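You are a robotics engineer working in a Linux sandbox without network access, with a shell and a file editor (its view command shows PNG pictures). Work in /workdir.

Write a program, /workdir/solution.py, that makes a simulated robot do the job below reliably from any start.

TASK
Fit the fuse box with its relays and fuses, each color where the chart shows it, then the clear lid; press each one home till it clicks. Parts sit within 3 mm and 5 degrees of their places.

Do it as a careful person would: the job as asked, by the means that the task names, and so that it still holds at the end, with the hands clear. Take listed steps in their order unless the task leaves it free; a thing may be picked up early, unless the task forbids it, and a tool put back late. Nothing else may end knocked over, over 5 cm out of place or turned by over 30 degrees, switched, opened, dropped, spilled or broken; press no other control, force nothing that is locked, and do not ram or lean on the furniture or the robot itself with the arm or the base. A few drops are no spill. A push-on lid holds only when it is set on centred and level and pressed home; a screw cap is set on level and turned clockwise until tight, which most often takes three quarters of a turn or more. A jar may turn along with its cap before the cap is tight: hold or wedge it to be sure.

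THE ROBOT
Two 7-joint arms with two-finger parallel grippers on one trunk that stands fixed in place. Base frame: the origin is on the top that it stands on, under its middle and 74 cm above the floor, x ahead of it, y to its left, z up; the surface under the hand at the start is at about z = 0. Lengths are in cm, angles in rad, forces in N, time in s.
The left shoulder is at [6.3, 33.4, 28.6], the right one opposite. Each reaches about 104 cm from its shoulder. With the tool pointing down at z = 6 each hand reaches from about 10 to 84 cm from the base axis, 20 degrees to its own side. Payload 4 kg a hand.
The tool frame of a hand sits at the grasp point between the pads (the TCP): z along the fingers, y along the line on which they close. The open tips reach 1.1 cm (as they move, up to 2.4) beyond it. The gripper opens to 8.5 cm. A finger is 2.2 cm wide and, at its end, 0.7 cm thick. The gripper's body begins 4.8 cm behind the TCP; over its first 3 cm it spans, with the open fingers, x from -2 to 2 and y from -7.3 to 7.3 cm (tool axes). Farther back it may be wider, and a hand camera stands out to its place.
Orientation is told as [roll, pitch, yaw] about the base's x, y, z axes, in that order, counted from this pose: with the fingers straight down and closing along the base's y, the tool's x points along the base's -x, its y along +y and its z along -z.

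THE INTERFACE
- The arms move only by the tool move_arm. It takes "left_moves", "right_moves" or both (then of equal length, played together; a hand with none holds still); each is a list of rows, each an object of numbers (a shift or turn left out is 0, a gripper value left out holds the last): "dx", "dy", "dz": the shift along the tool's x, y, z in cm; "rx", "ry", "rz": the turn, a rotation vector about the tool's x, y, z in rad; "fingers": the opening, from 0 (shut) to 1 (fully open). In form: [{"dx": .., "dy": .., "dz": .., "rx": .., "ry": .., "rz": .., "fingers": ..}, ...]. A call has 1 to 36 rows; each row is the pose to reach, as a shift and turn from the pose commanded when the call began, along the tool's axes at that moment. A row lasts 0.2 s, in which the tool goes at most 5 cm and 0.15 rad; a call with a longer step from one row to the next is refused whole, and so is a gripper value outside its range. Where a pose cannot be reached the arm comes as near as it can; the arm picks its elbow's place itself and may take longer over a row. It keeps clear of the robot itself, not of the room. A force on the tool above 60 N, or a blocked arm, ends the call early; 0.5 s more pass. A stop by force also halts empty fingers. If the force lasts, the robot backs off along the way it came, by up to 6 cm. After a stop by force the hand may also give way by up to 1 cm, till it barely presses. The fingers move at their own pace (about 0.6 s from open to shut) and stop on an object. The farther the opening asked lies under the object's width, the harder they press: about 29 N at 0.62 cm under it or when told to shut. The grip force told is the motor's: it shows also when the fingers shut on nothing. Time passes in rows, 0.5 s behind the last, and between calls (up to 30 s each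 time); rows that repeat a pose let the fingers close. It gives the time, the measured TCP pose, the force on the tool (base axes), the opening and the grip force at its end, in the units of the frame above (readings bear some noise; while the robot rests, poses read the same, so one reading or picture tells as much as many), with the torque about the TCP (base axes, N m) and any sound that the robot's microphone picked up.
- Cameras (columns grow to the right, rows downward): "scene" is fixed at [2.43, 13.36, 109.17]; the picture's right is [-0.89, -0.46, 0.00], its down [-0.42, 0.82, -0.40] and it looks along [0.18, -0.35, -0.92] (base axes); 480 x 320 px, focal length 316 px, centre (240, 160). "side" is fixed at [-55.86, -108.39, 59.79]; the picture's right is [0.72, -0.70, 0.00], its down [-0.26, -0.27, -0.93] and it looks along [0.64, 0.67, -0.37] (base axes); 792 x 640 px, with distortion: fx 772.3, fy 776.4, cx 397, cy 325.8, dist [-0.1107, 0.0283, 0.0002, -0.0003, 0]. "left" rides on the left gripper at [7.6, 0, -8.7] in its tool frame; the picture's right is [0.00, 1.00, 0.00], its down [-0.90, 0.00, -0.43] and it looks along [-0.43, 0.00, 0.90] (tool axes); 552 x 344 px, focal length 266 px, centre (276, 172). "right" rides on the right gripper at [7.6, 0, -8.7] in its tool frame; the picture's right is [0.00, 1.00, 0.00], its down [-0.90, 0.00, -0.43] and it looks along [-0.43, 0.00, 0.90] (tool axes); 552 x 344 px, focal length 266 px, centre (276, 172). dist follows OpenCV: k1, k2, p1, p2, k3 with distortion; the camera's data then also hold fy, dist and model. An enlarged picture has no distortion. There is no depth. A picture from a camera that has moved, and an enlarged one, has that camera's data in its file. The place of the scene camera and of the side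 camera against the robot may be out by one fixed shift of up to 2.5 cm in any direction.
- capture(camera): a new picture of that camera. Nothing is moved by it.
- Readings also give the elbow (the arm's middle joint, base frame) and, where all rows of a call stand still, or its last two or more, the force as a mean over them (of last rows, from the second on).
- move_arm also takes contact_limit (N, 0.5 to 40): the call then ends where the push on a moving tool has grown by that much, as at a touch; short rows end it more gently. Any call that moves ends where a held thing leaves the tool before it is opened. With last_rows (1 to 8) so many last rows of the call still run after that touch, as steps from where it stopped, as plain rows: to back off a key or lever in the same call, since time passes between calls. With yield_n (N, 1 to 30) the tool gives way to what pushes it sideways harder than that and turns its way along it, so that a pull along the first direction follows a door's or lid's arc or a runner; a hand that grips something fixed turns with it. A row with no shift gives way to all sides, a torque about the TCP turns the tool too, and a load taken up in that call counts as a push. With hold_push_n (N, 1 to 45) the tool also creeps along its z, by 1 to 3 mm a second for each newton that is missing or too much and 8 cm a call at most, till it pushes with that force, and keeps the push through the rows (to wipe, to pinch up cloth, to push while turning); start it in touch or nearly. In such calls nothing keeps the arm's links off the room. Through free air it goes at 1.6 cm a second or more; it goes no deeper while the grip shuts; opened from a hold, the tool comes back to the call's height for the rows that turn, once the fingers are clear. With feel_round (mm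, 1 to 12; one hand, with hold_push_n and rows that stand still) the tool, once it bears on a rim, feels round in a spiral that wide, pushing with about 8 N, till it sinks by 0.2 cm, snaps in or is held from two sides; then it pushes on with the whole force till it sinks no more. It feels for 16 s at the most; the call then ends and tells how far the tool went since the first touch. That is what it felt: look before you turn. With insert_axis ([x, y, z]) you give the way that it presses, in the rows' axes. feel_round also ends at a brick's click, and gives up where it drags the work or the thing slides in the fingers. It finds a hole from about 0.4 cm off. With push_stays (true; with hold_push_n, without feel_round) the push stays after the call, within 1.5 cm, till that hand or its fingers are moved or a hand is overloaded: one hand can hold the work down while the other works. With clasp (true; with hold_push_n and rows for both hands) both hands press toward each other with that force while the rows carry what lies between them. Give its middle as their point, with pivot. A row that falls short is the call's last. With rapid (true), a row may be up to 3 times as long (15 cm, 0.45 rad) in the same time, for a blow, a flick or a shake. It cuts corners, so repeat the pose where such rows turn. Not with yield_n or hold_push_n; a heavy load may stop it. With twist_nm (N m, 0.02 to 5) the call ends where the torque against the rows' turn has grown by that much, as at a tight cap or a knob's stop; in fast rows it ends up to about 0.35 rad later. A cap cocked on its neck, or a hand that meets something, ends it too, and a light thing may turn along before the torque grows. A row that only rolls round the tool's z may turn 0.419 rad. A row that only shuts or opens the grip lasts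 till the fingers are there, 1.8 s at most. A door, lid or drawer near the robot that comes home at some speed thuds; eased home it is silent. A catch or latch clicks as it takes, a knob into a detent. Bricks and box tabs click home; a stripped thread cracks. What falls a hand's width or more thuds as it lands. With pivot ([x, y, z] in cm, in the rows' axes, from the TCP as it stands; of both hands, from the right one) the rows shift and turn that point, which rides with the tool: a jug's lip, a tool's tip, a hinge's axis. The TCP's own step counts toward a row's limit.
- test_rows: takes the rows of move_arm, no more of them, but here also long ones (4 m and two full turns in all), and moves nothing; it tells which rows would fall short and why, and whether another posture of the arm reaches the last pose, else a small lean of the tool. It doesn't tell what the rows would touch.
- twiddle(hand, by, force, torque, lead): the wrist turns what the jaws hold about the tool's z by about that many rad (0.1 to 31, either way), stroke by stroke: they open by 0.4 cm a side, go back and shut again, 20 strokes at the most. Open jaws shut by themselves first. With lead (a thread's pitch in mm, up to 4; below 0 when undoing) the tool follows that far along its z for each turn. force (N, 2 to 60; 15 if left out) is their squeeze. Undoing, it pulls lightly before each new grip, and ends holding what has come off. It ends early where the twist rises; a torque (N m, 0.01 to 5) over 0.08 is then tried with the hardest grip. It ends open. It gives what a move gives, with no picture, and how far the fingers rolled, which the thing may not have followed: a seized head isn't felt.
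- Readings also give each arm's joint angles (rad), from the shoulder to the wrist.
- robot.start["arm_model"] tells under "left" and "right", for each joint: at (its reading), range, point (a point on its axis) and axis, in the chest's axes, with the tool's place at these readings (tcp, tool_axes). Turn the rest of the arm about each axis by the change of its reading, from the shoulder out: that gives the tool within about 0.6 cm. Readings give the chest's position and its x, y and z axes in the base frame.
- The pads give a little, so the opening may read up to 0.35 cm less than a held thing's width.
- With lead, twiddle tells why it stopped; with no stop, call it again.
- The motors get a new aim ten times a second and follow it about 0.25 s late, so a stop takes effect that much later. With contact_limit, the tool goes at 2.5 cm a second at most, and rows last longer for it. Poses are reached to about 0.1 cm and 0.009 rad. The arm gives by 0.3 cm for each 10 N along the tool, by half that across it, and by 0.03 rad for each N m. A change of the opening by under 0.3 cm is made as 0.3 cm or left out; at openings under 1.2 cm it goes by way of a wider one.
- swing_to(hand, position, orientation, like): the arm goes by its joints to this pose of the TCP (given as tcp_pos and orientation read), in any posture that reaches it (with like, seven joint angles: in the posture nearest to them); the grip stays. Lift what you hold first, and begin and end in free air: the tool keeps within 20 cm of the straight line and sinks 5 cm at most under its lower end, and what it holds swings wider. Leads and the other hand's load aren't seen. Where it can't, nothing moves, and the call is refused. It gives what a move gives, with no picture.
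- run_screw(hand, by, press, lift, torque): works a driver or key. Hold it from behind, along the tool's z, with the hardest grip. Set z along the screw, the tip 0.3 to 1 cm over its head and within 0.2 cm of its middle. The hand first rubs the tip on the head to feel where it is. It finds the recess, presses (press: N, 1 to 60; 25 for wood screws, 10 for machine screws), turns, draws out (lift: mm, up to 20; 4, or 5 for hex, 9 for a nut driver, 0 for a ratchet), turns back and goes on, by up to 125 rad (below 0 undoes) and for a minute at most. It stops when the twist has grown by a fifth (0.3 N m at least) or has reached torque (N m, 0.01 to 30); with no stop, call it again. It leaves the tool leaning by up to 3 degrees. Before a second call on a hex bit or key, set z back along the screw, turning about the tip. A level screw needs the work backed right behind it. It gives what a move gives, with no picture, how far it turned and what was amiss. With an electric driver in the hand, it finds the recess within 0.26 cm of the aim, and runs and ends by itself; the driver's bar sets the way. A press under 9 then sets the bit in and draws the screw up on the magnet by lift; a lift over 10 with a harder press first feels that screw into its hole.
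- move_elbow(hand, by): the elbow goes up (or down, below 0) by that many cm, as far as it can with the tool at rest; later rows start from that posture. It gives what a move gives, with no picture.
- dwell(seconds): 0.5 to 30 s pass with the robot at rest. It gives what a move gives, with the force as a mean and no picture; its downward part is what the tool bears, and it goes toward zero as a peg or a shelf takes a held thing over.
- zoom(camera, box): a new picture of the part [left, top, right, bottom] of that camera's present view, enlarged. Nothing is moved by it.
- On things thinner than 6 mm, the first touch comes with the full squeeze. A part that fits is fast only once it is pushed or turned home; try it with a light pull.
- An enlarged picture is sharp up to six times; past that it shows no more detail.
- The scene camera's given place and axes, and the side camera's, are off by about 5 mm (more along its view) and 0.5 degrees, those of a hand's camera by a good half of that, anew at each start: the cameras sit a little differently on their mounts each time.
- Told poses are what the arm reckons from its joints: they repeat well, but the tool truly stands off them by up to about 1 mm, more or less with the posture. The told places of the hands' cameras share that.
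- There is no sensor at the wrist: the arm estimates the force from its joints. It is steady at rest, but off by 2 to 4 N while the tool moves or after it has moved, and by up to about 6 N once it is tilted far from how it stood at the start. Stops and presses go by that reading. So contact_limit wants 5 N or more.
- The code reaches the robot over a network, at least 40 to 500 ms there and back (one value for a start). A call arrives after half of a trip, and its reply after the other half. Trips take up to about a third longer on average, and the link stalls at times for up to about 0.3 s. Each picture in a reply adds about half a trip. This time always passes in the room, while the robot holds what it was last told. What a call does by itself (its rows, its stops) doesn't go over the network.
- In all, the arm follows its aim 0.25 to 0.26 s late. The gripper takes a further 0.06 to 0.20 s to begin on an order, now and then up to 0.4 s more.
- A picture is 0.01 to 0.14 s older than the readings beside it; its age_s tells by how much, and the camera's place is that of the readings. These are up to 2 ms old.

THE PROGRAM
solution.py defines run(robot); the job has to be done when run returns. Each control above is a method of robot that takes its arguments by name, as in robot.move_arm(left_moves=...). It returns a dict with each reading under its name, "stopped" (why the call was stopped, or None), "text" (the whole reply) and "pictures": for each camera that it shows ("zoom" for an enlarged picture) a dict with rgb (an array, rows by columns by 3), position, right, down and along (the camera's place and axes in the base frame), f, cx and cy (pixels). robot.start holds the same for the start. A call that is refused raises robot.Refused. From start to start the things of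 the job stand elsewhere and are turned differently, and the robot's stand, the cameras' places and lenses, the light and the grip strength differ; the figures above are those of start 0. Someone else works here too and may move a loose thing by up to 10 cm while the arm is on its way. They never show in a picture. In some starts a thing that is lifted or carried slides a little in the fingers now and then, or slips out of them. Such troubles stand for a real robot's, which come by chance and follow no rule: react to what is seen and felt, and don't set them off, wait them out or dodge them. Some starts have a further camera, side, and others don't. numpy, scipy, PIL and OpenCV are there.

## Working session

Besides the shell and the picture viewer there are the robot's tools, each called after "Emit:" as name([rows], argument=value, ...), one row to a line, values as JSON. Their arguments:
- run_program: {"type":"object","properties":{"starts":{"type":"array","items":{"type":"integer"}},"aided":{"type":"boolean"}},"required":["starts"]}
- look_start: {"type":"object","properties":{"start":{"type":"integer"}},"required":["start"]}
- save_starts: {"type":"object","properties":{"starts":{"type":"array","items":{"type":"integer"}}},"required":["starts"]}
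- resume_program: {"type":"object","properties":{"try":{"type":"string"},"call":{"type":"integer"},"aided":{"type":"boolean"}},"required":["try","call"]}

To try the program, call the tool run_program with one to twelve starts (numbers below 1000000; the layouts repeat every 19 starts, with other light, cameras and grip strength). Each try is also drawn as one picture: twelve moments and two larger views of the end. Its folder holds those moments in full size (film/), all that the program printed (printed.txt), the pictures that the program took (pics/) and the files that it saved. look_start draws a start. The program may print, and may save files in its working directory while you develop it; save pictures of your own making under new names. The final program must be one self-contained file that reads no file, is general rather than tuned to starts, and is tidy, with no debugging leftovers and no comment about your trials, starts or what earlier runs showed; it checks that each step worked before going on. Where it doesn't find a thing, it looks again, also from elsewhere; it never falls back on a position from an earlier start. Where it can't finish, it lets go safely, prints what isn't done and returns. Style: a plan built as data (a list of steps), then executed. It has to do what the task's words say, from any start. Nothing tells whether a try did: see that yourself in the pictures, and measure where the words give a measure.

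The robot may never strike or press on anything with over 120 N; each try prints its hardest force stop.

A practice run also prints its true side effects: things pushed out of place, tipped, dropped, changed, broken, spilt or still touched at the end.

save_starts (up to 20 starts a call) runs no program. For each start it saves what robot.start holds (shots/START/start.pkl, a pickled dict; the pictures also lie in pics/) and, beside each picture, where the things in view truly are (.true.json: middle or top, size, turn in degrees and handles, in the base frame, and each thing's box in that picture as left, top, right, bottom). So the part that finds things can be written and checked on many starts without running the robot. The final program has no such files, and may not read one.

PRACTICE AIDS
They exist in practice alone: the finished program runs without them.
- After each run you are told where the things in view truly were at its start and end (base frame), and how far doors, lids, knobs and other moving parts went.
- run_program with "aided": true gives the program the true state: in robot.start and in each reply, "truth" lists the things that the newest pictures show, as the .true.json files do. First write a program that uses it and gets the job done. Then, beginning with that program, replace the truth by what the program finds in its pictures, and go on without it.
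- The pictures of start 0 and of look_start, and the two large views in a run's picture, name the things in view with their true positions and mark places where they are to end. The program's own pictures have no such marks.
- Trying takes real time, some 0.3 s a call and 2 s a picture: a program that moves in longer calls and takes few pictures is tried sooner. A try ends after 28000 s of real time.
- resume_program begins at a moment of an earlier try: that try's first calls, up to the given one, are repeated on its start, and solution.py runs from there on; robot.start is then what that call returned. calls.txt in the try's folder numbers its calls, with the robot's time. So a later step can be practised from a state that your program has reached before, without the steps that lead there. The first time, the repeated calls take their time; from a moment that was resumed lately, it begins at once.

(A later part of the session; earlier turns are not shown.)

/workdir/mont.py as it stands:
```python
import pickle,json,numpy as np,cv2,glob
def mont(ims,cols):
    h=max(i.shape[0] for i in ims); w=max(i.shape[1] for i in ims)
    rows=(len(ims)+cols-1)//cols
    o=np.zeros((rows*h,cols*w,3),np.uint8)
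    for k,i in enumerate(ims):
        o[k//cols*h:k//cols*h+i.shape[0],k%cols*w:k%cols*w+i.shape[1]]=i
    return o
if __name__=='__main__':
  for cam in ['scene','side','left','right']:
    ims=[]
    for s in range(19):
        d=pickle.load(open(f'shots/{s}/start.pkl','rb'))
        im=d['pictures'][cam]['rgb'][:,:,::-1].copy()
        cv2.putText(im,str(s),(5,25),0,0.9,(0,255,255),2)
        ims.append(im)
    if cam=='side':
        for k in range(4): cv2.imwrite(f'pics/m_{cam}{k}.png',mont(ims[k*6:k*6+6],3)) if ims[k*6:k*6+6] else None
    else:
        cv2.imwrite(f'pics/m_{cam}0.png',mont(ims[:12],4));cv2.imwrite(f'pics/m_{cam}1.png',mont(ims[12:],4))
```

View /workdir/pics/m_scene0.png

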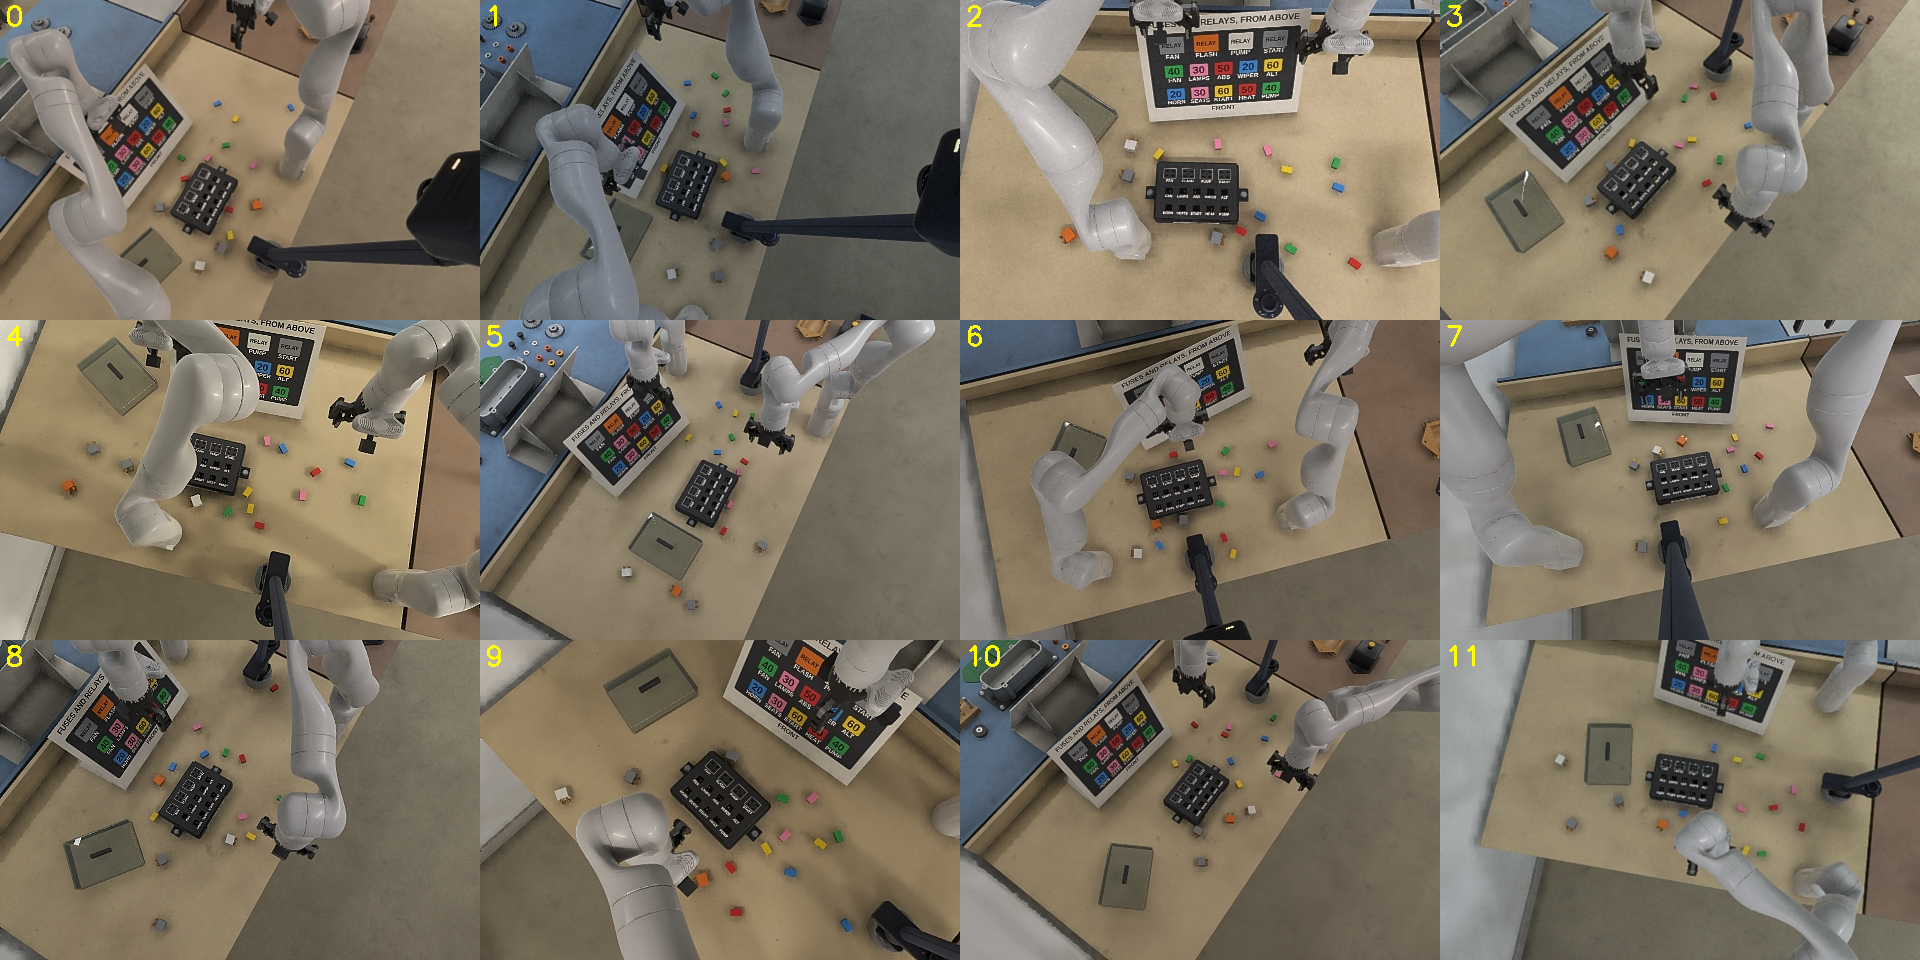

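View /workdir/pics/m_scene1.png

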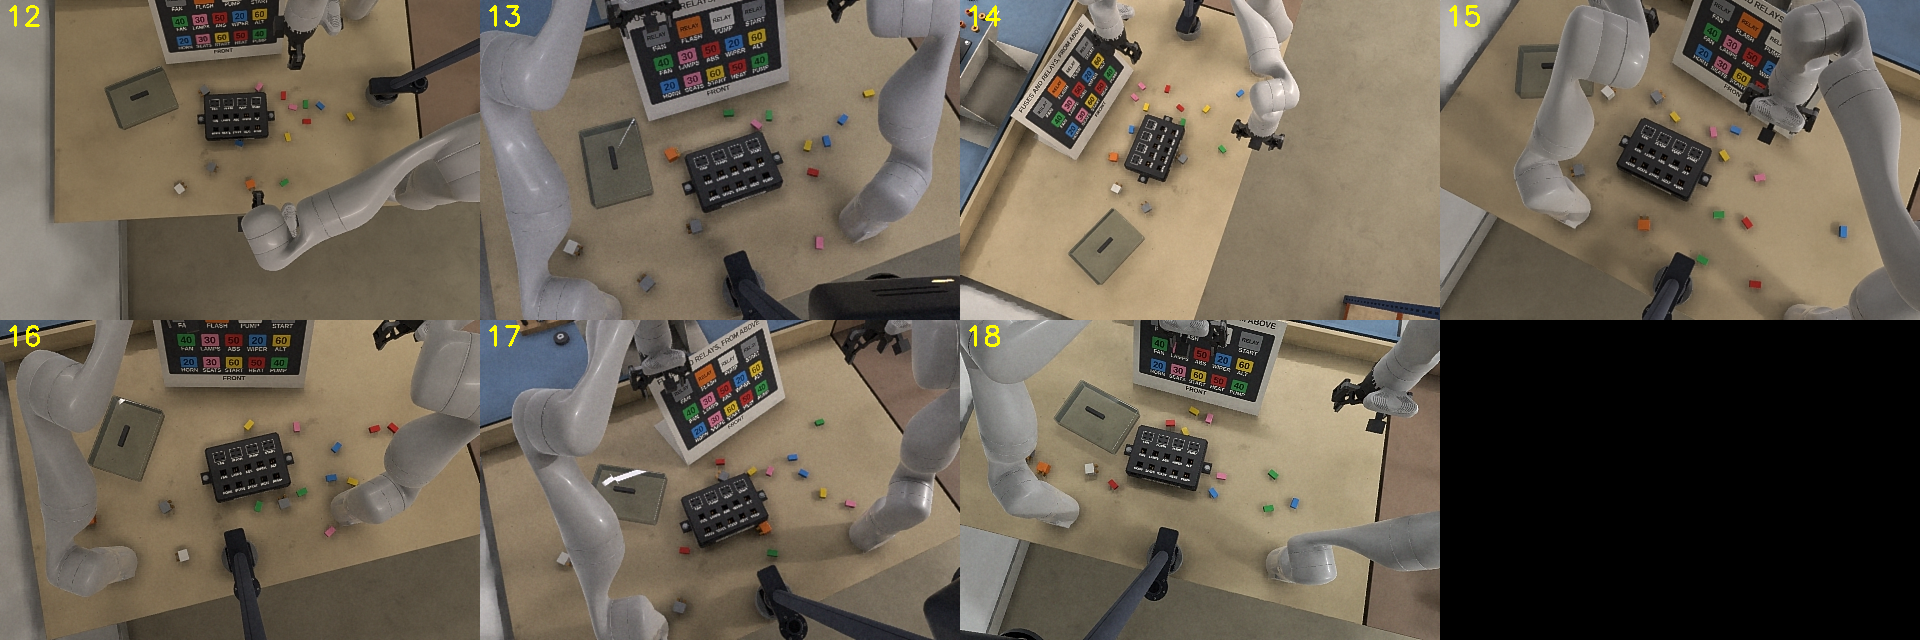

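View /workdir/pics/m_side0.png

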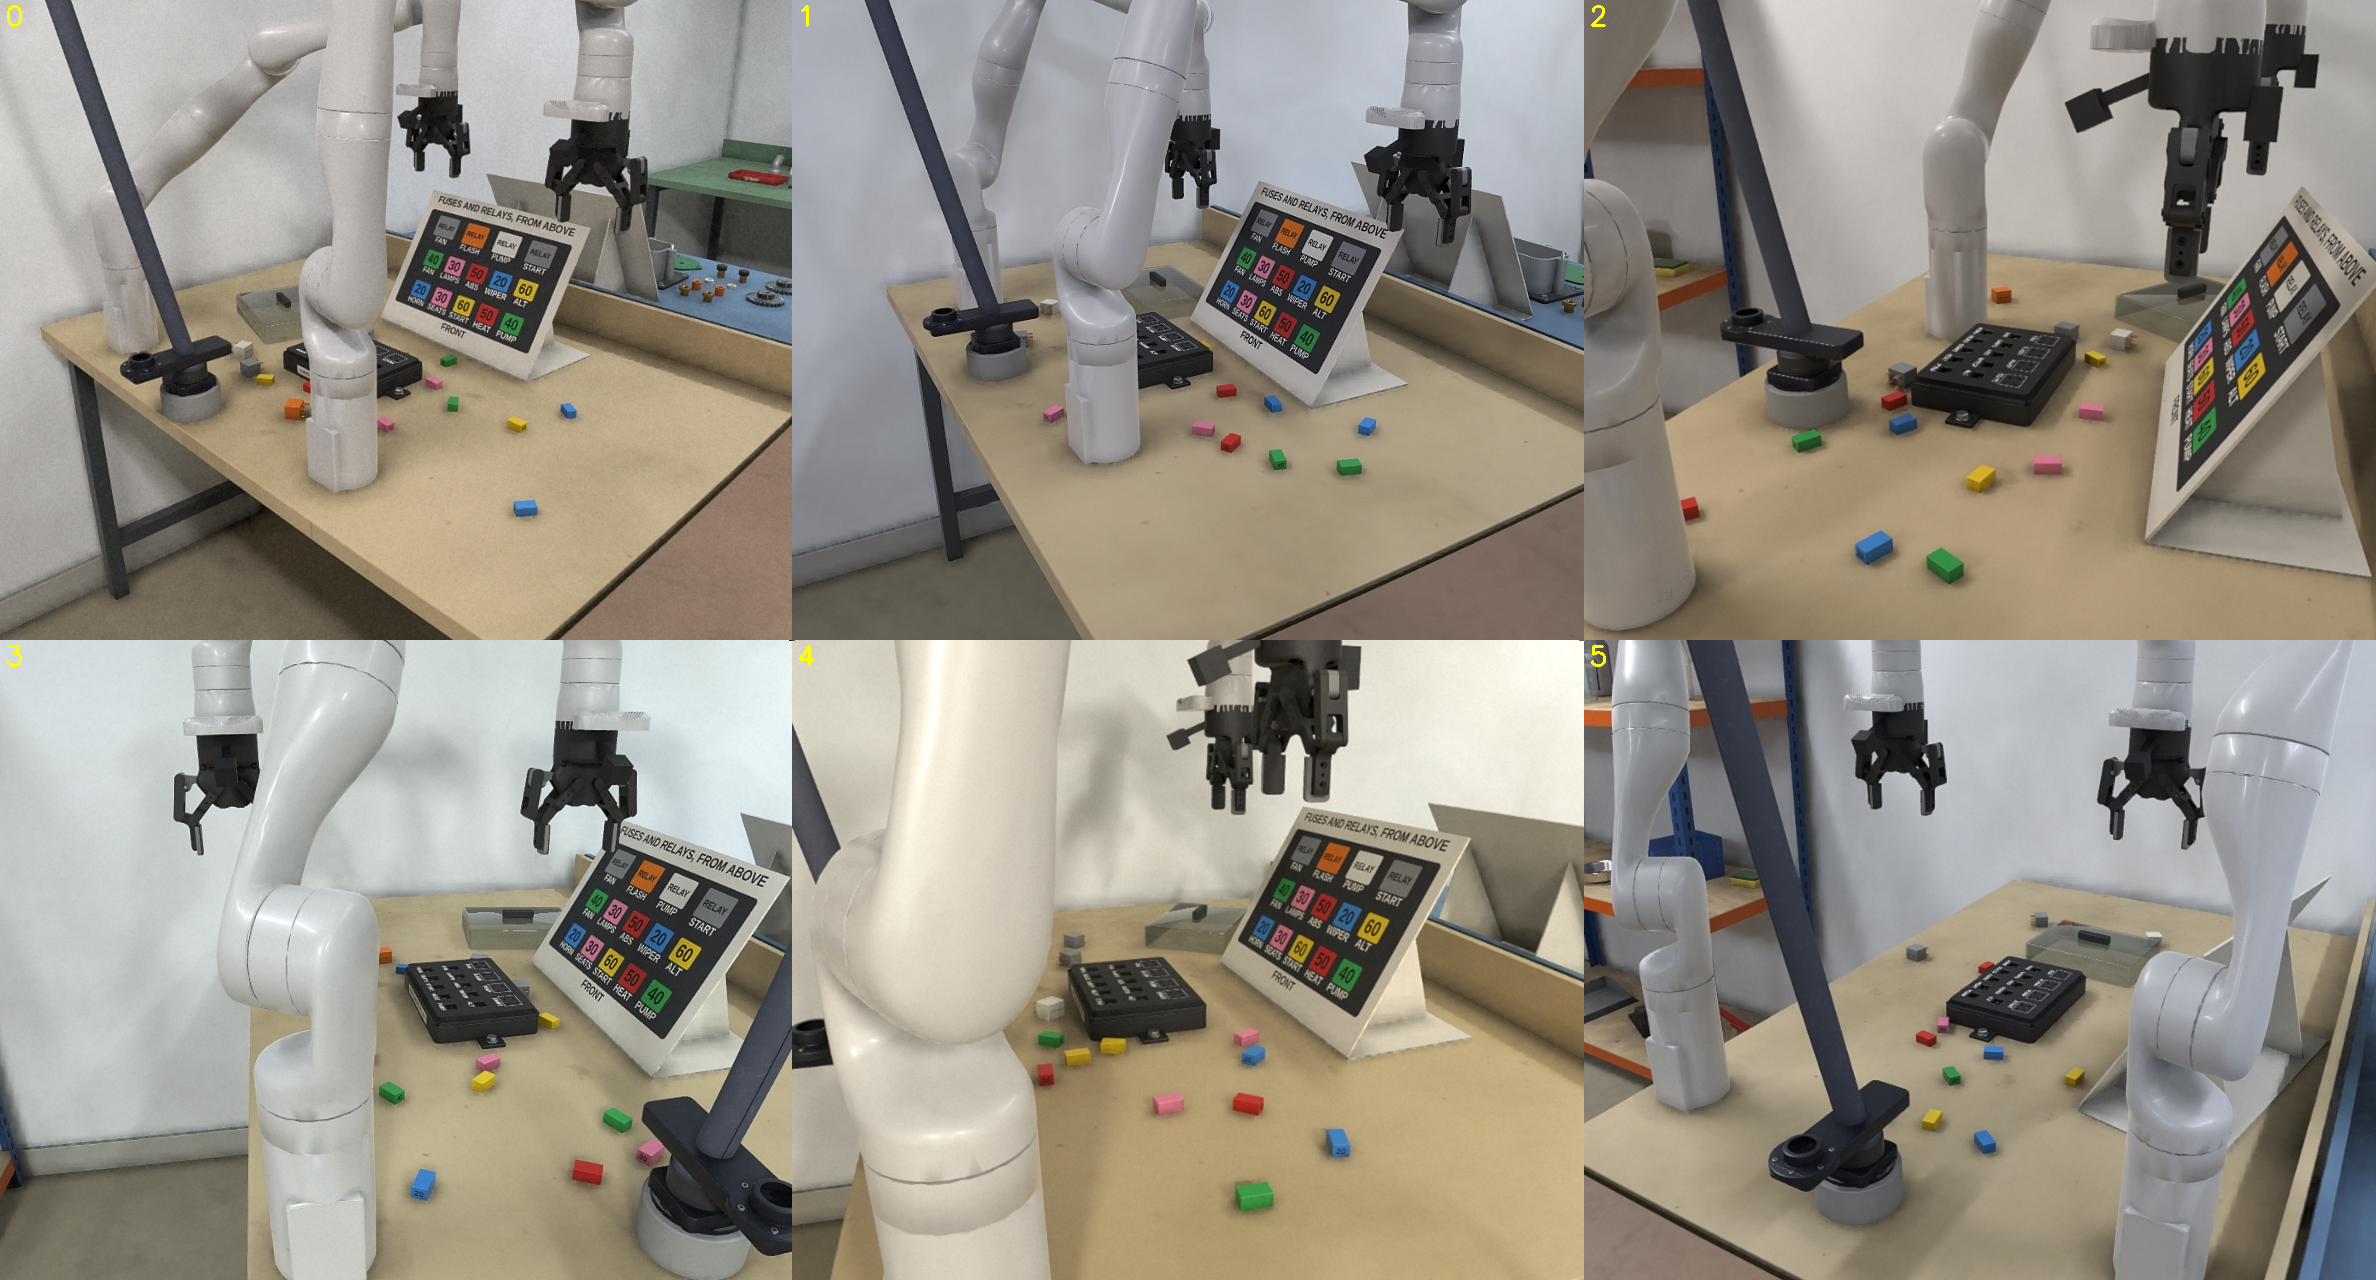

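View /workdir/pics/m_right0.png

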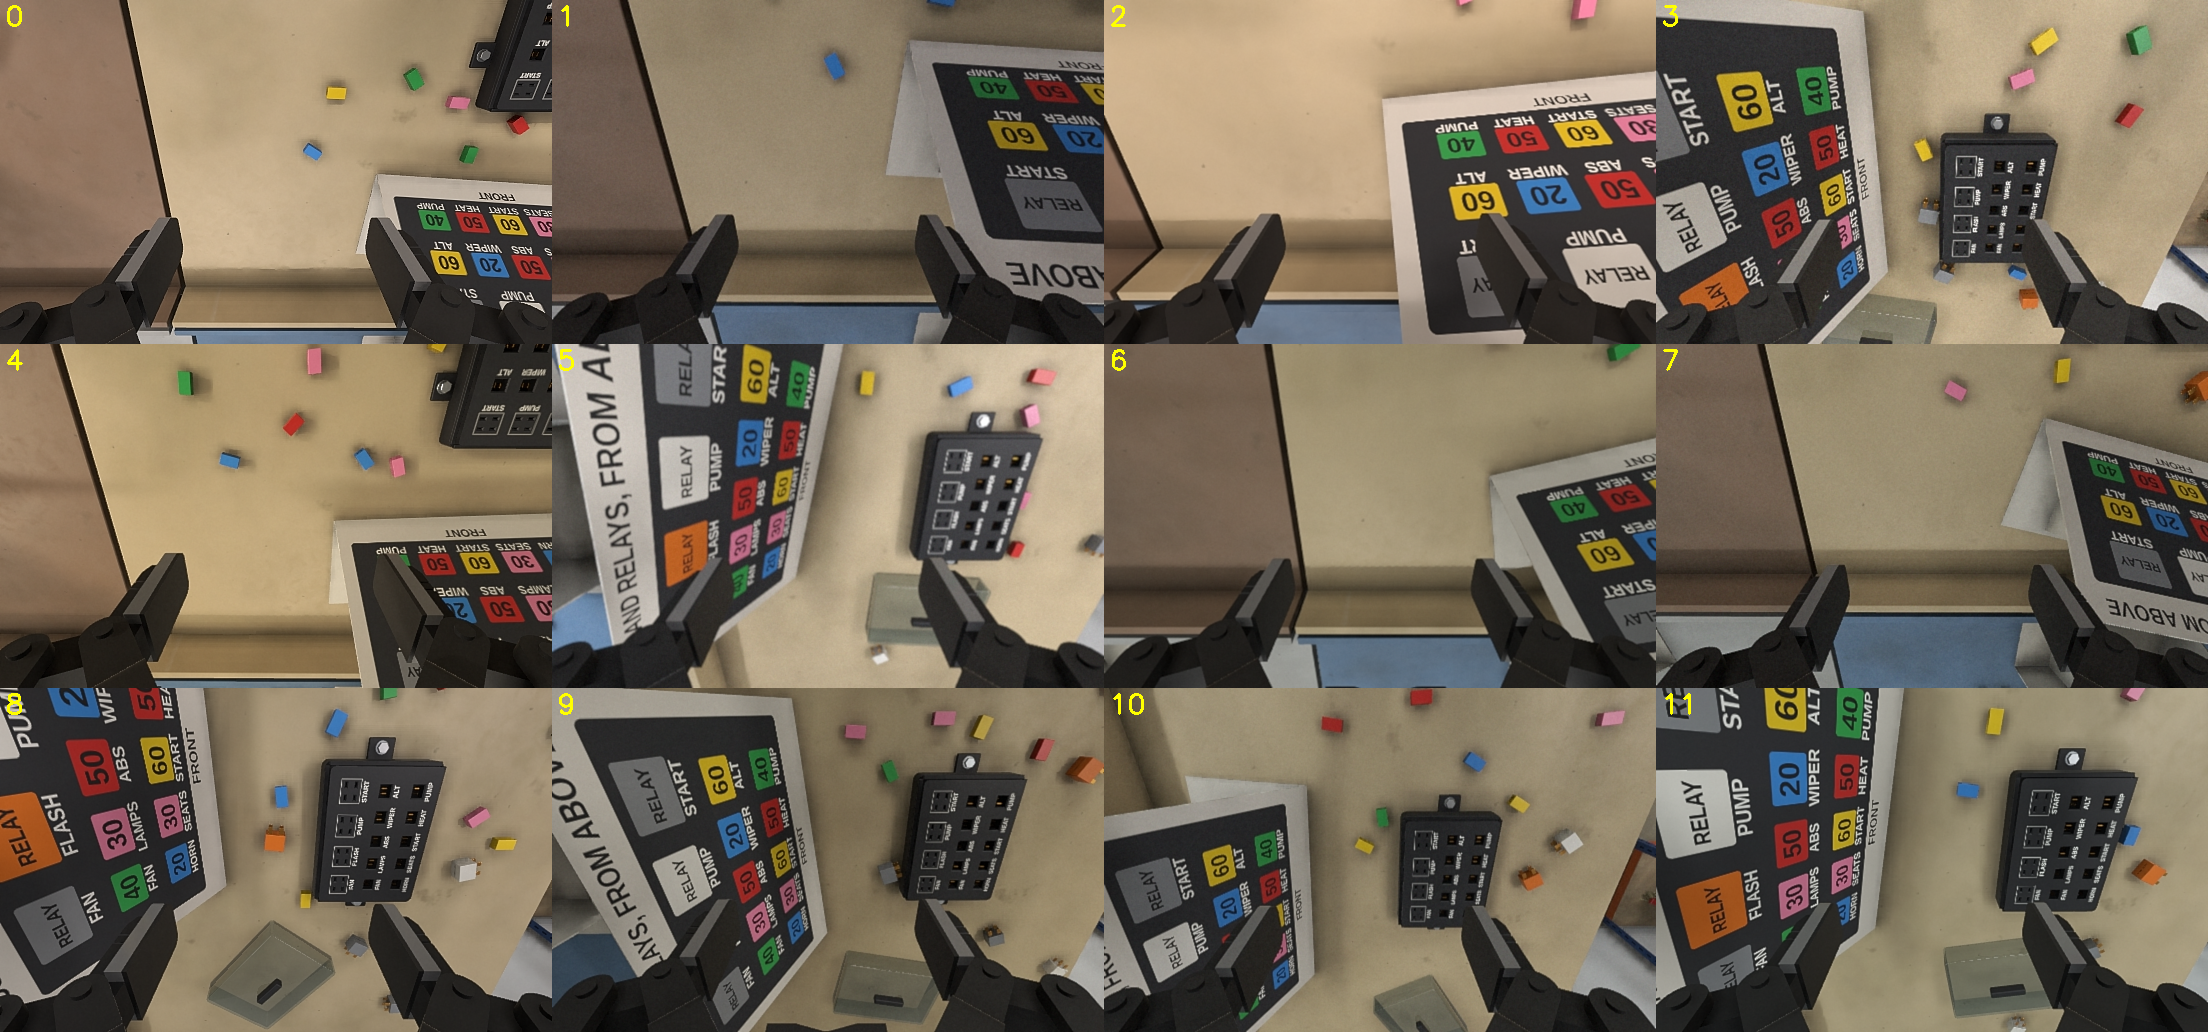

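```bash
cd /workdir; grep -E "==|lid|chart" ov.txt | cut -c1-75 | paste - - - | awk '{print}' | sed 's/\[21.6, 15.6, 5.8\]//; s/\[42.0, 19.3, 26.5\]//' | cut -c1-10,75-220; grep -E "fuse \[|relay" ov.txt | awk '{print $2,$6,$7,$8,$10}' | sort | uniq -c
```

```text
== 0 [54.10	    clear lid [35.7, 22.1, 2.9]  -107.0 0 {}	    fuse chart [60.1, -13.0, 13.3]  -94.0 0 {}
== 1 [37.61	    clear lid [39.6, 17.2, 2.9]  -95.0 0 {}	    fuse chart [48.2, -17.8, 13.3]  -93.0 0 {}
== 2 [48.6-	    clear lid [40.4, 53.1, 2.9]  57.0 0 {}	    fuse chart [51.1, 11.0, 13.3]  -84.0 0 {}
== 3 [48.90	    clear lid [82.4, -14.2, 2.9]  -101.0 0 {}	    fuse chart [46.8, -21.1, 13.3]  180.0 0 {}
== 4 [47.4 	    clear lid [50.3, 61.1, 2.9]  -124.0 0 {}	    fuse chart [58.7, 22.7, 13.3]  -88.0 0 {}
== 5 [40.9.	    clear lid [76.3, 2.2, 2.9]  -93.0 0 {}	    fuse chart [46.2, -28.6, 13.3]  168.0 0 {}
== 6 [37.3-	    clear lid [43.0, 33.5, 2.9]  144.0 0 {}	    fuse chart [54.5, -9.0, 13.3]  -76.0 0 {}
== 7 [37.3-	    clear lid [48.7, 26.3, 2.9]  11.0 0 {}	    fuse chart [57.9, -14.0, 13.3]  -104.0 0 {}
== 8 [54.3 	    clear lid [82.3, -9.5, 2.9]  -38.0 0 {}	    fuse chart [40.8, -27.0, 13.3]  -178.0 0 {}
== 9 [47.4.	    clear lid [87.6, -2.6, 2.9]  79.0 0 {}	    fuse chart [53.0, -27.7, 13.3]  -173.0 0 {}
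== 10 [43.0	    clear lid [92.1, 4.8, 2.9]  30.0 0 {}	    fuse chart [56.9, -28.4, 13.3]  176.0 0 {}
== 11 [44.1	    clear lid [79.7, 1.0, 2.9]  99.0 0 {}	    fuse chart [46.1, -29.0, 13.3]  169.0 0 {}
== 12 [47.0	    clear lid [84.8, -2.3, 2.9]  19.0 0 {}	    fuse chart [55.7, -25.5, 13.3]  -177.0 0 {}
== 13 [54.0	    clear lid [41.6, 20.4, 2.9]  -4.0 0 {}	    fuse chart [60.5, -12.3, 13.3]  -91.0 0 {}
== 14 [48.0	    clear lid [90.9, 3.5, 2.9]  -23.0 0 {}	    fuse chart [44.1, -26.7, 13.3]  172.0 0 {}
== 15 [48.-	    clear lid [39.0, 57.7, 2.9]  118.0 0 {}	    fuse chart [63.1, 6.5, 13.3]  -100.0 0 {}
== 16 [54.,	    clear lid [40.4, 24.3, 2.9]  149.0 0 {}	    fuse chart [58.5, -12.3, 13.3]  -104.0 0 {}
== 17 [53..	    clear lid [45.0, 27.2, 2.9]  -122.0 0 {}	    fuse chart [62.4, -11.1, 13.3]  -74.0 0 {}
== 18 [45.,	    clear lid [36.7, 31.6, 2.9]  -106.0 0 {}	    fuse chart [60.2, 3.3, 13.3]  -92.0 0 {}
    189 fuse [1.7, 1.4, 2.9] 90
     76 relay [3.0, 2.4, 3.6] 90
```

```bash
cd /workdir; mkdir -p dev; cat > dev/base.py <<'E'
import numpy as np, cv2, pickle, time
from scipy.spatial.transform import Rotation as Rot
R0=np.diag([-1.,1,-1])
def ori2R(o): return Rot.from_euler('xyz',o).as_matrix()@R0
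def R2ori(R): return Rot.from_matrix(R@R0).as_euler('xyz')
def Rz(a): return Rot.from_euler('z',a).as_matrix()
def Ry(a): return Rot.from_euler('y',a).as_matrix()
def Rx(a): return Rot.from_euler('x',a).as_matrix()
class B:
    def __init__(s,robot):
        s.r=robot; s.last=robot.start; s.log=[]
    def pose(s,h): return np.array(s.last[h+'_tcp_pos']),ori2R(s.last[h+'_orientation'])
    def go(s,h,p,R,f=None,step=4.0,rs=0.12,hold=0,**kw):
        p=np.array(p,float)
        while True:
            p0,Ra=s.pose(h)
            d=Ra.T@(p-p0); rv=Rot.from_matrix(Ra.T@R).as_rotvec()
            n=int(max(1,np.ceil(np.linalg.norm(d)/step),np.ceil(np.linalg.norm(rv)/rs)))
            m=min(n,36-hold)
            rows=[]
            for i in list(range(1,m+1))+[m]*hold:
                a=d*i/n; b=rv*i/n
                row=dict(dx=a[0],dy=a[1],dz=a[2],rx=b[0],ry=b[1],rz=b[2])
                if f is not None: row['fingers']=f
                rows.append({k:float(v) for k,v in row.items()})
            s.last=s.r.move_arm(**{h+'_moves':rows},**kw)
            if m==n or s.last['stopped']: return s.last
    def save(s,name,r,key=None):
        d={k:v for k,v in r.items() if k!='pictures'}
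        d['pictures']={k:dict(v) for k,v in r['pictures'].items() if key is None or k==key}
        d['state']={k:v for k,v in s.last.items() if k!='pictures'}
        pickle.dump(d,open(name+'.pkl','wb'))
    def zoom(s,cam,box,name):
        r=s.r.zoom(camera=cam,box=[float(b) for b in box]); s.save(name,r); return r
    def cap(s,cam,name):
        r=s.r.capture(camera=cam); s.save(name,r); return r
def proj(pic,P):
    d=np.asarray(P,float)-pic['position']
    z=d@pic['along']
    return np.stack([pic['cx']+pic['f']*(d@pic['right'])/z,pic['cy']+pic['f']*(d@pic['down'])/z],-1)
def lookdown(xy,h,yaw):
    "tool pose with camera straight down at height h over xy"
    R=Rz(yaw)@Ry(np.arctan2(.4292,.9032))@R0
    return np.array([xy[0],xy[1],h])-R@np.array([7.6,0,-8.7]),R
E
cat > dev/e1.py <<'E'
def run(robot):
    b=B(robot)
    print([a for a in dir(robot) if not a.startswith('_')])
    print(robot.start['truth'])
    t=time.time()
    p,R=lookdown((51,7),28,0)
    r=b.go('right',p,R)
    print(time.time()-t, r['text'], list(r.keys()), list(r['pictures']))
    r=b.cap('right','c0'); print(time.time()-t,r['text'],list(r.keys()))
    for i,box in enumerate([(176,32,376,312),(176,60,276,160),(230,140,322,197),(176,0,376,344)]):
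        r=b.zoom('right',box,f'z{i}'); print(time.time()-t,r['text'],{k:(v if k!='rgb' else v.shape) for k,v in r['pictures']['zoom'].items()})
    print(robot.test_rows(right_moves=[dict(dx=-80)]))
    print(robot.test_rows(right_moves=[dict(dx=10),dict(dx=10,rz=3),dict(dx=10,rz=-3)]))
    r=b.zoom('scene',(180,120,260,220),'s0'); print(r['text'])
    print(robot.dwell(seconds=0.5)['text'])
E
cat dev/base.py dev/e1.py > solution.py
```

```text
(no output)
```

Emit:
run_program(starts=[3], aided=true)

```text
start 3: the program ran to its end; ended at 7 s after 10 calls; force stops 0; side effects: none; picture: runs/002_start3/film.png
truly, at the start (base frame, cm): green fuse middle [29.0, 22.5, 0.7], turned -57.0 degrees; pink fuse middle [33.6, 8.5, 0.7], turned 22.0 degrees; red fuse middle [10.2, 5.5, 0.7], turned 149.0 degrees; blue fuse middle [12.0, 22.5, 0.7], turned -121.0 degrees; yellow fuse middle [43.4, -4.4, 0.7], turned 114.0 degrees; blue fuse middle [67.9, 12.7, 0.7], turned 153.0 degrees; pink fuse middle [11.6, -2.7, 0.7], turned -152.0 degrees; yellow fuse middle [29.2, 10.6, 0.7], turned 37.0 degrees; red fuse middle [38.4, 24.2, 0.7], turned -114.0 degrees; green fuse middle [17.8, -2.1, 0.7], turned 113.0 degrees; gray relay middle [66.9, -0.9, 1.2], turned 62.0 degrees; orange relay middle [74.7, 15.6, 1.2], turned -85.0 degrees; white relay middle [72.8, 28.6, 1.2], turned -161.0 degrees; gray relay middle [53.8, -3.7, 1.2], turned 79.0 degrees; clear lid middle [82.4, -14.2, 2.9], turned -101.0 degrees; fuse chart middle [46.8, -21.1, 13.3], turned 180.0 degrees
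truly, at the end (base frame, cm): green fuse middle [29.0, 22.5, 0.7], turned -57.0 degrees; pink fuse middle [33.6, 8.5, 0.7], turned 22.0 degrees; red fuse middle [10.2, 5.5, 0.7], turned 149.0 degrees; blue fuse middle [12.0, 22.5, 0.7], turned -121.0 degrees; yellow fuse middle [43.4, -4.4, 0.7], turned 114.0 degrees; blue fuse middle [67.9, 12.7, 0.7], turned 153.0 degrees; pink fuse middle [11.6, -2.7, 0.7], turned -152.0 degrees; yellow fuse middle [29.2, 10.6, 0.7], turned 37.0 degrees; red fuse middle [38.4, 24.2, 0.7], turned -114.0 degrees; green fuse middle [17.8, -2.1, 0.7], turned 113.0 degrees; gray relay middle [66.9, -0.9, 1.2], turned 62.0 degrees; orange relay middle [74.7, 15.6, 1.2], turned -85.0 degrees; white relay middle [72.8, 28.6, 1.2], turned -161.0 degrees; gray relay middle [53.8, -3.7, 1.2], turned 79.0 degrees; clear lid middle [82.4, -14.2, 2.9], turned -101.0 degrees; fuse chart middle [46.8, -21.1, 13.3], turned 180.0 degrees
re': [12.0, 22.5, 0.7], 'size': [1.7, 1.4, 2.9], 'yaw': -121.0, 'tilt': 90, 'foot_top_z': [0.0, 1.4]}, {'name': 'yellow fuse', 'centre': [43.4, -4.4, 0.7], 'size': [1.7, 1.4, 2.9], 'yaw': 114.0, 'tilt': 90, 'foot_top_z': [0.0, 1.4]}, {'name': 'blue fuse', 'centre': [67.9, 12.7, 0.7], 'size': [1.7, 1.4, 2.9], 'yaw': 153.0, 'tilt': 90, 'foot_top_z': [0.0, 1.4]}, {'name': 'pink fuse', 'centre': [11.6, -2.7, 0.7], 'size': [1.7, 1.4, 2.9], 'yaw': -152.0, 'tilt': 90, 'foot_top_z': [0.0, 1.4]}, {'name': 'yellow fuse', 'centre': [29.2, 10.6, 0.7], 'size': [1.7, 1.4, 2.9], 'yaw': 37.0, 'tilt': 90, 'foot_top_z': [0.0, 1.4]}, {'name': 'red fuse', 'centre': [38.4, 24.2, 0.7], 'size': [1.7, 1.4, 2.9], 'yaw': -114.0, 'tilt': 90, 'foot_top_z': [0.0, 1.4]}, {'name': 'green fuse', 'centre': [17.8, -2.1, 0.7], 'size': [1.7, 1.4, 2.9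], 'yaw': 113.0, 'tilt': 90, 'foot_top_z': [0.0, 1.4]}, {'name': 'gray relay', 'centre': [66.9, -0.9, 1.2], 'size': [3.0, 2.4, 3.6], 'yaw': 62.0, 'tilt': 90, 'foot_top_z': [0.0, 2.4]}, {'name': 'orange relay', 'centre': [74.7, 15.6, 1.2], 'size': [3.0, 2.4, 3.6], 'yaw': -85.0, 'tilt': 90, 'foot_top_z': [0.0, 2.4]}, {'name': 'white relay', 'centre': [72.8, 28.6, 1.2], 'size': [3.0, 2.4, 3.6], 'yaw': -161.0, 'tilt': 90, 'foot_top_z': [0.0, 2.4]}, {'name': 'gray relay', 'centre': [53.8, -3.7, 1.2], 'size': [3.0, 2.4, 3.6], 'yaw': 79.0, 'tilt': 90, 'foot_top_z': [0.0, 2.4]}, {'name': 'clear lid', 'centre': [82.4, -14.2, 2.9], 'size': [21.6, 15.6, 5.8], 'yaw': -101.0, 'tilt': 0, 'foot_top_z': [0.0, 5.8]}, {'name': 'fuse chart', 'centre': [46.8, -21.1, 13.3], 'size': [42.0, 19.3, 26.5], 'yaw': 180.0, 'tilt': 0, 'foot_top_z': [0.0, 26.5]}], 'pictures': {}}
3.20 times; it has an f, cx and cy of its own
time_s: 6.7
left_tcp_pos: [48.96, 39.44, 28.21]
left_orientation: [0.002, 0.0, 0.0]
left_contact_force: [0.4, -0.8, 0.4]
left_mean force: [0.35, -0.8, 0.4]
left_ft_torque: [0.13, 0.08, -0.04]
left_width: 8.53
left_grasp_force: 0.1
left_joint angles: [0.567, 0.466, 1.094, 1.573, -0.419, 1.361, -2.569]
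left_elbow: [22.79, 23.3, 65.91]
right_tcp_pos: [52.93, 6.3, 17.54]
right_orientation: [0.002, 0.412, -0.002]
right_contact_force: [1.8, 1.1, 3.0]
right_mean force: [1.84, 1.19, 2.96]
right_ft_torque: [0.01, 0.13, -0.06]
right_width: 8.53
right_grasp_force: 0.2
right_joint angles: [0.557, 1.265, -0.332, 0.18, 0.054, 2.033, 2.445]
right_elbow: [40.3, -12.28, 41.5]
chest position: [0.02, 0.0, 28.6]
chest axes: [[1.0, 0.0, 0.0], [0.0, 1.0, 0.0], [0.0, 0.0, 1.0]]
```

```bash
cd /workdir; ls -R runs/002_start3 | head -50; cat runs/002_start3/calls.txt; cut -c1-700 runs/002_start3/printed.txt | head -90
```

```text
runs/002_start3:
c0.pkl
calls.txt
film
film.png
pics
printed.txt
s0.pkl
solution.py
z0.pkl
z1.pkl
z2.pkl
z3.pkl

runs/002_start3/film:
00_0s.png
01_0s.png
02_0s.png
03_5s.png
04_5s.png
05_5s.png
06_5s.png
07_5s.png
08_5s.png
09_7s.png
10_7s.png
11_7s.png

runs/002_start3/pics:
000_left.json
000_left.png
000_right.json
000_right.png
000_scene.json
000_scene.png
000_side.json
000_side.png
002_right.json
002_right.png
003_zoom.json
003_zoom.png
004_zoom.json
004_zoom.png
005_zoom.json
005_zoom.png
006_zoom.json
006_zoom.png
009_zoom.json
009_zoom.png
1 2.5 s move_arm
2 2.8 s capture
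3 3.2 s zoom
4 3.6 s zoom
5 4.0 s zoom
6 4.4 s zoom
7 4.8 s test_rows
8 5.0 s test_rows
9 5.3 s zoom
10 6.7 s dwell
['Refused', 'start']
[{'name': 'green fuse', 'centre': [29.0, 22.5, 0.7], 'size': [1.7, 1.4, 2.9], 'yaw': -57.0, 'tilt': 90, 'foot_top_z': [0.0, 1.4]}, {'name': 'pink fuse', 'centre': [33.6, 8.5, 0.7], 'size': [1.7, 1.4, 2.9], 'yaw': 22.0, 'tilt': 90, 'foot_top_z': [0.0, 1.4]}, {'name': 'red fuse', 'centre': [10.2, 5.5, 0.7], 'size': [1.7, 1.4, 2.9], 'yaw': 149.0, 'tilt': 90, 'foot_top_z': [0.0, 1.4]}, {'name': 'blue fuse', 'centre': [12.0, 22.5, 0.7], 'size': [1.7, 1.4, 2.9], 'yaw': -121.0, 'tilt': 90, 'foot_top_z': [0.0, 1.4]}, {'name': 'yellow fuse', 'centre': [43.4, -4.4, 0.7], 'size': [1.7, 1.4, 2.9], 'yaw': 114.0, 'tilt': 90, 'foot_top_z': [0.0, 1.4]}, {'name': 'blue fuse', 'centre': [67.9, 12.7, 0.7], 'si
1.1306242942810059 time_s: 2.5
left_tcp_pos: [48.96, 39.45, 28.2]
left_orientation: [0.0, 0.0, 0.0]
left_contact_force: [0.3, -0.8, 0.4]
left_ft_torque: [0.14, 0.06, -0.04]
left_width: 8.53
left_grasp_force: 0.0
left_joint angles: [0.567, 0.466, 1.094, 1.573, -0.419, 1.361, -2.569]
left_elbow: [22.9, 23.3, 65.89]
right_tcp_pos: [52.93, 6.28, 17.52]
right_orientation: [0.002, 0.412, -0.002]
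right_contact_force: [2.1, 1.2, 3.2]
right_ft_torque: [0.02, 0.15, -0.05]
right_width: 8.53
right_grasp_force: 0.1
right_joint angles: [0.557, 1.265, -0.333, 0.18, 0.056, 2.033, 2.443]
right_elbow: [40.29, -12.3, 41.4]
right hand out of reach, approached as far as the arm can: row 6 (row 6: joint 6 at its end (1 is at the shoulder); short by 1.5 cm and 0.035 rad)
right joints allow a turn about the tool's z of: [5.585, -0.524]
chest position: [0.02, 0.0, 28.6]
chest axes: [[1.0, 0.0, 0.0], [0.0, 1.0, 0.0], [0.0, 0.0, 1.0]] ['stopped', 'text', 'time_s', 'left_tcp_pos', 'left_orientation', 'left_contact_force', 'left_ft_torque', 'left_width', 'left_grasp_force', 'left_joint angles', 'left_elbow', 'right_tcp_pos', 'right_orientation', 'right_contact_force', 'right_ft_torque', 'right_width', 'right_grasp_force', 'right_joint angles', 'right_elbow', 'right hand out of reach, approached as far as the arm can', "right joints allow a turn about the tool's z of", 'chest position', 'chest axes', 'truth', 'pictures'] []
1.8390920162200928 taken ['stopped', 'text', 'taken', 'truth', 'pictures']
2.5230226516723633 1.23 times; it has an f, cx and cy of its own {'position': array([49.35,  6.19, 28.55]), 'right': array([2.4e-03, 1.0e+00, 7.0e-04]), 'down': array([ 0.9995, -0.0025,  0.0337]), 'along': array([ 3.370e-02,  6.000e-04, -9.995e-01]), 'f': 326.8, 'cx': 276.0, 'cy': 172.0, 'age_s': 0.024, 'rgb': (344, 552, 3)}
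3.0725698471069336 3.44 times; it has an f, cx and cy of its own {'position': array([49.35,  6.19, 28.55]), 'right': array([2.5e-03, 1.0e+00, 8.0e-04]), 'down': array([ 0.9994, -0.0025,  0.0338]), 'along': array([ 3.380e-02,  7.000e-04, -9.995e-01]), 'f': 915.1, 'cx': 448.0, 'cy': 385.3, 'age_s': 0.028, 'rgb': (344, 552, 3)}
3.574249029159546 6.00 times; it has an f, cx and cy of its own {'position': array([49.35,  6.2 , 28.55]), 'right': array([2.4e-03, 1.0e+00, 7.0e-04]), 'down': array([ 0.9995, -0.0025,  0.0338]), 'along': array([ 3.380e-02,  7.000e-04, -9.995e-01]), 'f': 1596.1, 'cx': 276.0, 'cy': 193.0, 'age_s': 0.041, 'rgb': (344, 552, 3)}
4.060024976730347 1.00 times; it has an f, cx and cy of its own {'position': array([49.35,  6.2 , 28.54]), 'right': array([2.4e-03, 1.0e+00, 7.0e-04]), 'down': array([ 0.9995, -0.0025,  0.0337]), 'along': array([ 3.370e-02,  7.000e-04, -9.995e-01]), 'f': 266.0, 'cx': 276.0, 'cy': 172.0, 'age_s': 0.042, 'rgb': (344, 552, 3)}
{'stopped': None, 'text': 'right hand would fall short: row 1 (row 1: joint 6 at its end (1 is at the shoulder); short by 79.7 cm and 0.0 rad; no clear posture reaches the last pose from here)', 'right hand would fall short': 'row 1 (row 1: joint 6 at its end (1 is at the shoulder); short by 79.7 cm and 0.0 rad; no clear posture reaches the last pose from here)', 'truth': [{'name': 'green fuse', 'centre': [29.0, 22.5, 0.7], 'size': [1.7, 1.4, 2.9], 'yaw': -57.0, 'tilt': 90, 'foot_top_z': [0.0, 1.4]}, {'name': 'pink fuse', 'centre': [33.6, 8.5, 0.7], 'size': [1.7, 1.4, 2.9], 'yaw': 22.0, 'tilt': 90, 'foot_top_z': [0.0, 1.4]}, {'name': 'red fuse', 'centre': [10.2, 5.5, 0.7], 'size': [1.7, 1.4,
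{'stopped': None, 'text': 'right hand would fall short: row 3 (row 3: joint 6, 7 at its end (1 is at the shoulder); short by 0.2 cm and 1.71 rad; another posture of the arm reaches the last pose)', 'right hand would fall short': 'row 3 (row 3: joint 6, 7 at its end (1 is at the shoulder); short by 0.2 cm and 1.71 rad; another posture of the arm reaches the last pose)', 'truth': [{'name': 'green fuse', 'centre': [29.0, 22.5, 0.7], 'size': [1.7, 1.4, 2.9], 'yaw': -57.0, 'tilt': 90, 'foot_top_z': [0.0, 1.4]}, {'name': 'pink fuse', 'centre': [33.6, 8.5, 0.7], 'size': [1.7, 1.4, 2.9], 'yaw': 22.0, 'tilt': 90, 'foot_top_z': [0.0, 1.4]}, {'name': 'red fuse', 'centre': [10.2, 5.5, 0.7], 'size': [1.7
3.20 times; it has an f, cx and cy of its own
time_s: 6.7
left_tcp_pos: [48.96, 39.44, 28.21]
left_orientation: [0.002, 0.0, 0.0]
left_contact_force: [0.4, -0.8, 0.4]
left_mean force: [0.35, -0.8, 0.4]
left_ft_torque: [0.13, 0.08, -0.04]
left_width: 8.53
left_grasp_force: 0.1
left_joint angles: [0.567, 0.466, 1.094, 1.573, -0.419, 1.361, -2.569]
left_elbow: [22.79, 23.3, 65.91]
right_tcp_pos: [52.93, 6.3, 17.54]
right_orientation: [0.002, 0.412, -0.002]
right_contact_force: [1.8, 1.1, 3.0]
right_mean force: [1.84, 1.19, 2.96]
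right_ft_torque: [0.01, 0.13, -0.06]
right_width: 8.53
right_grasp_force: 0.2
right_joint angles: [0.557, 1.265, -0.332, 0.18, 0.054, 2.033, 2.445]
right_elbow: [40.3, -12.28, 41.5]
chest position: [0.02, 0.0, 28.6]
chest axes: [[1.0, 0.0, 0.0], [0.0, 1.0, 0.0], [0.0, 0.0, 1.0]]
```

```bash
cd /workdir; cat > m.py <<'E'
#!/usr/bin/env python3
"montage: m.py out cols scale files..."
import sys,cv2,numpy as np,os
from mont import mont
out,cols,sc=sys.argv[1],int(sys.argv[2]),float(sys.argv[3])
ims=[]
for f in sys.argv[4:]:
    i=cv2.imread(f); i=cv2.resize(i,None,fx=sc,fy=sc,interpolation=cv2.INTER_AREA if sc<1 else cv2.INTER_CUBIC)
    cv2.putText(i,os.path.basename(f)[:-4],(3,14),0,0.45,(0,255,255),1); ims.append(i)
cv2.imwrite(out,mont(ims,cols))
E
chmod +x m.py; ./m.py pics/a.png 2 1.3 runs/002_start3/pics/00{3,4,5,9}_zoom.png
```

```text
(no output)
```

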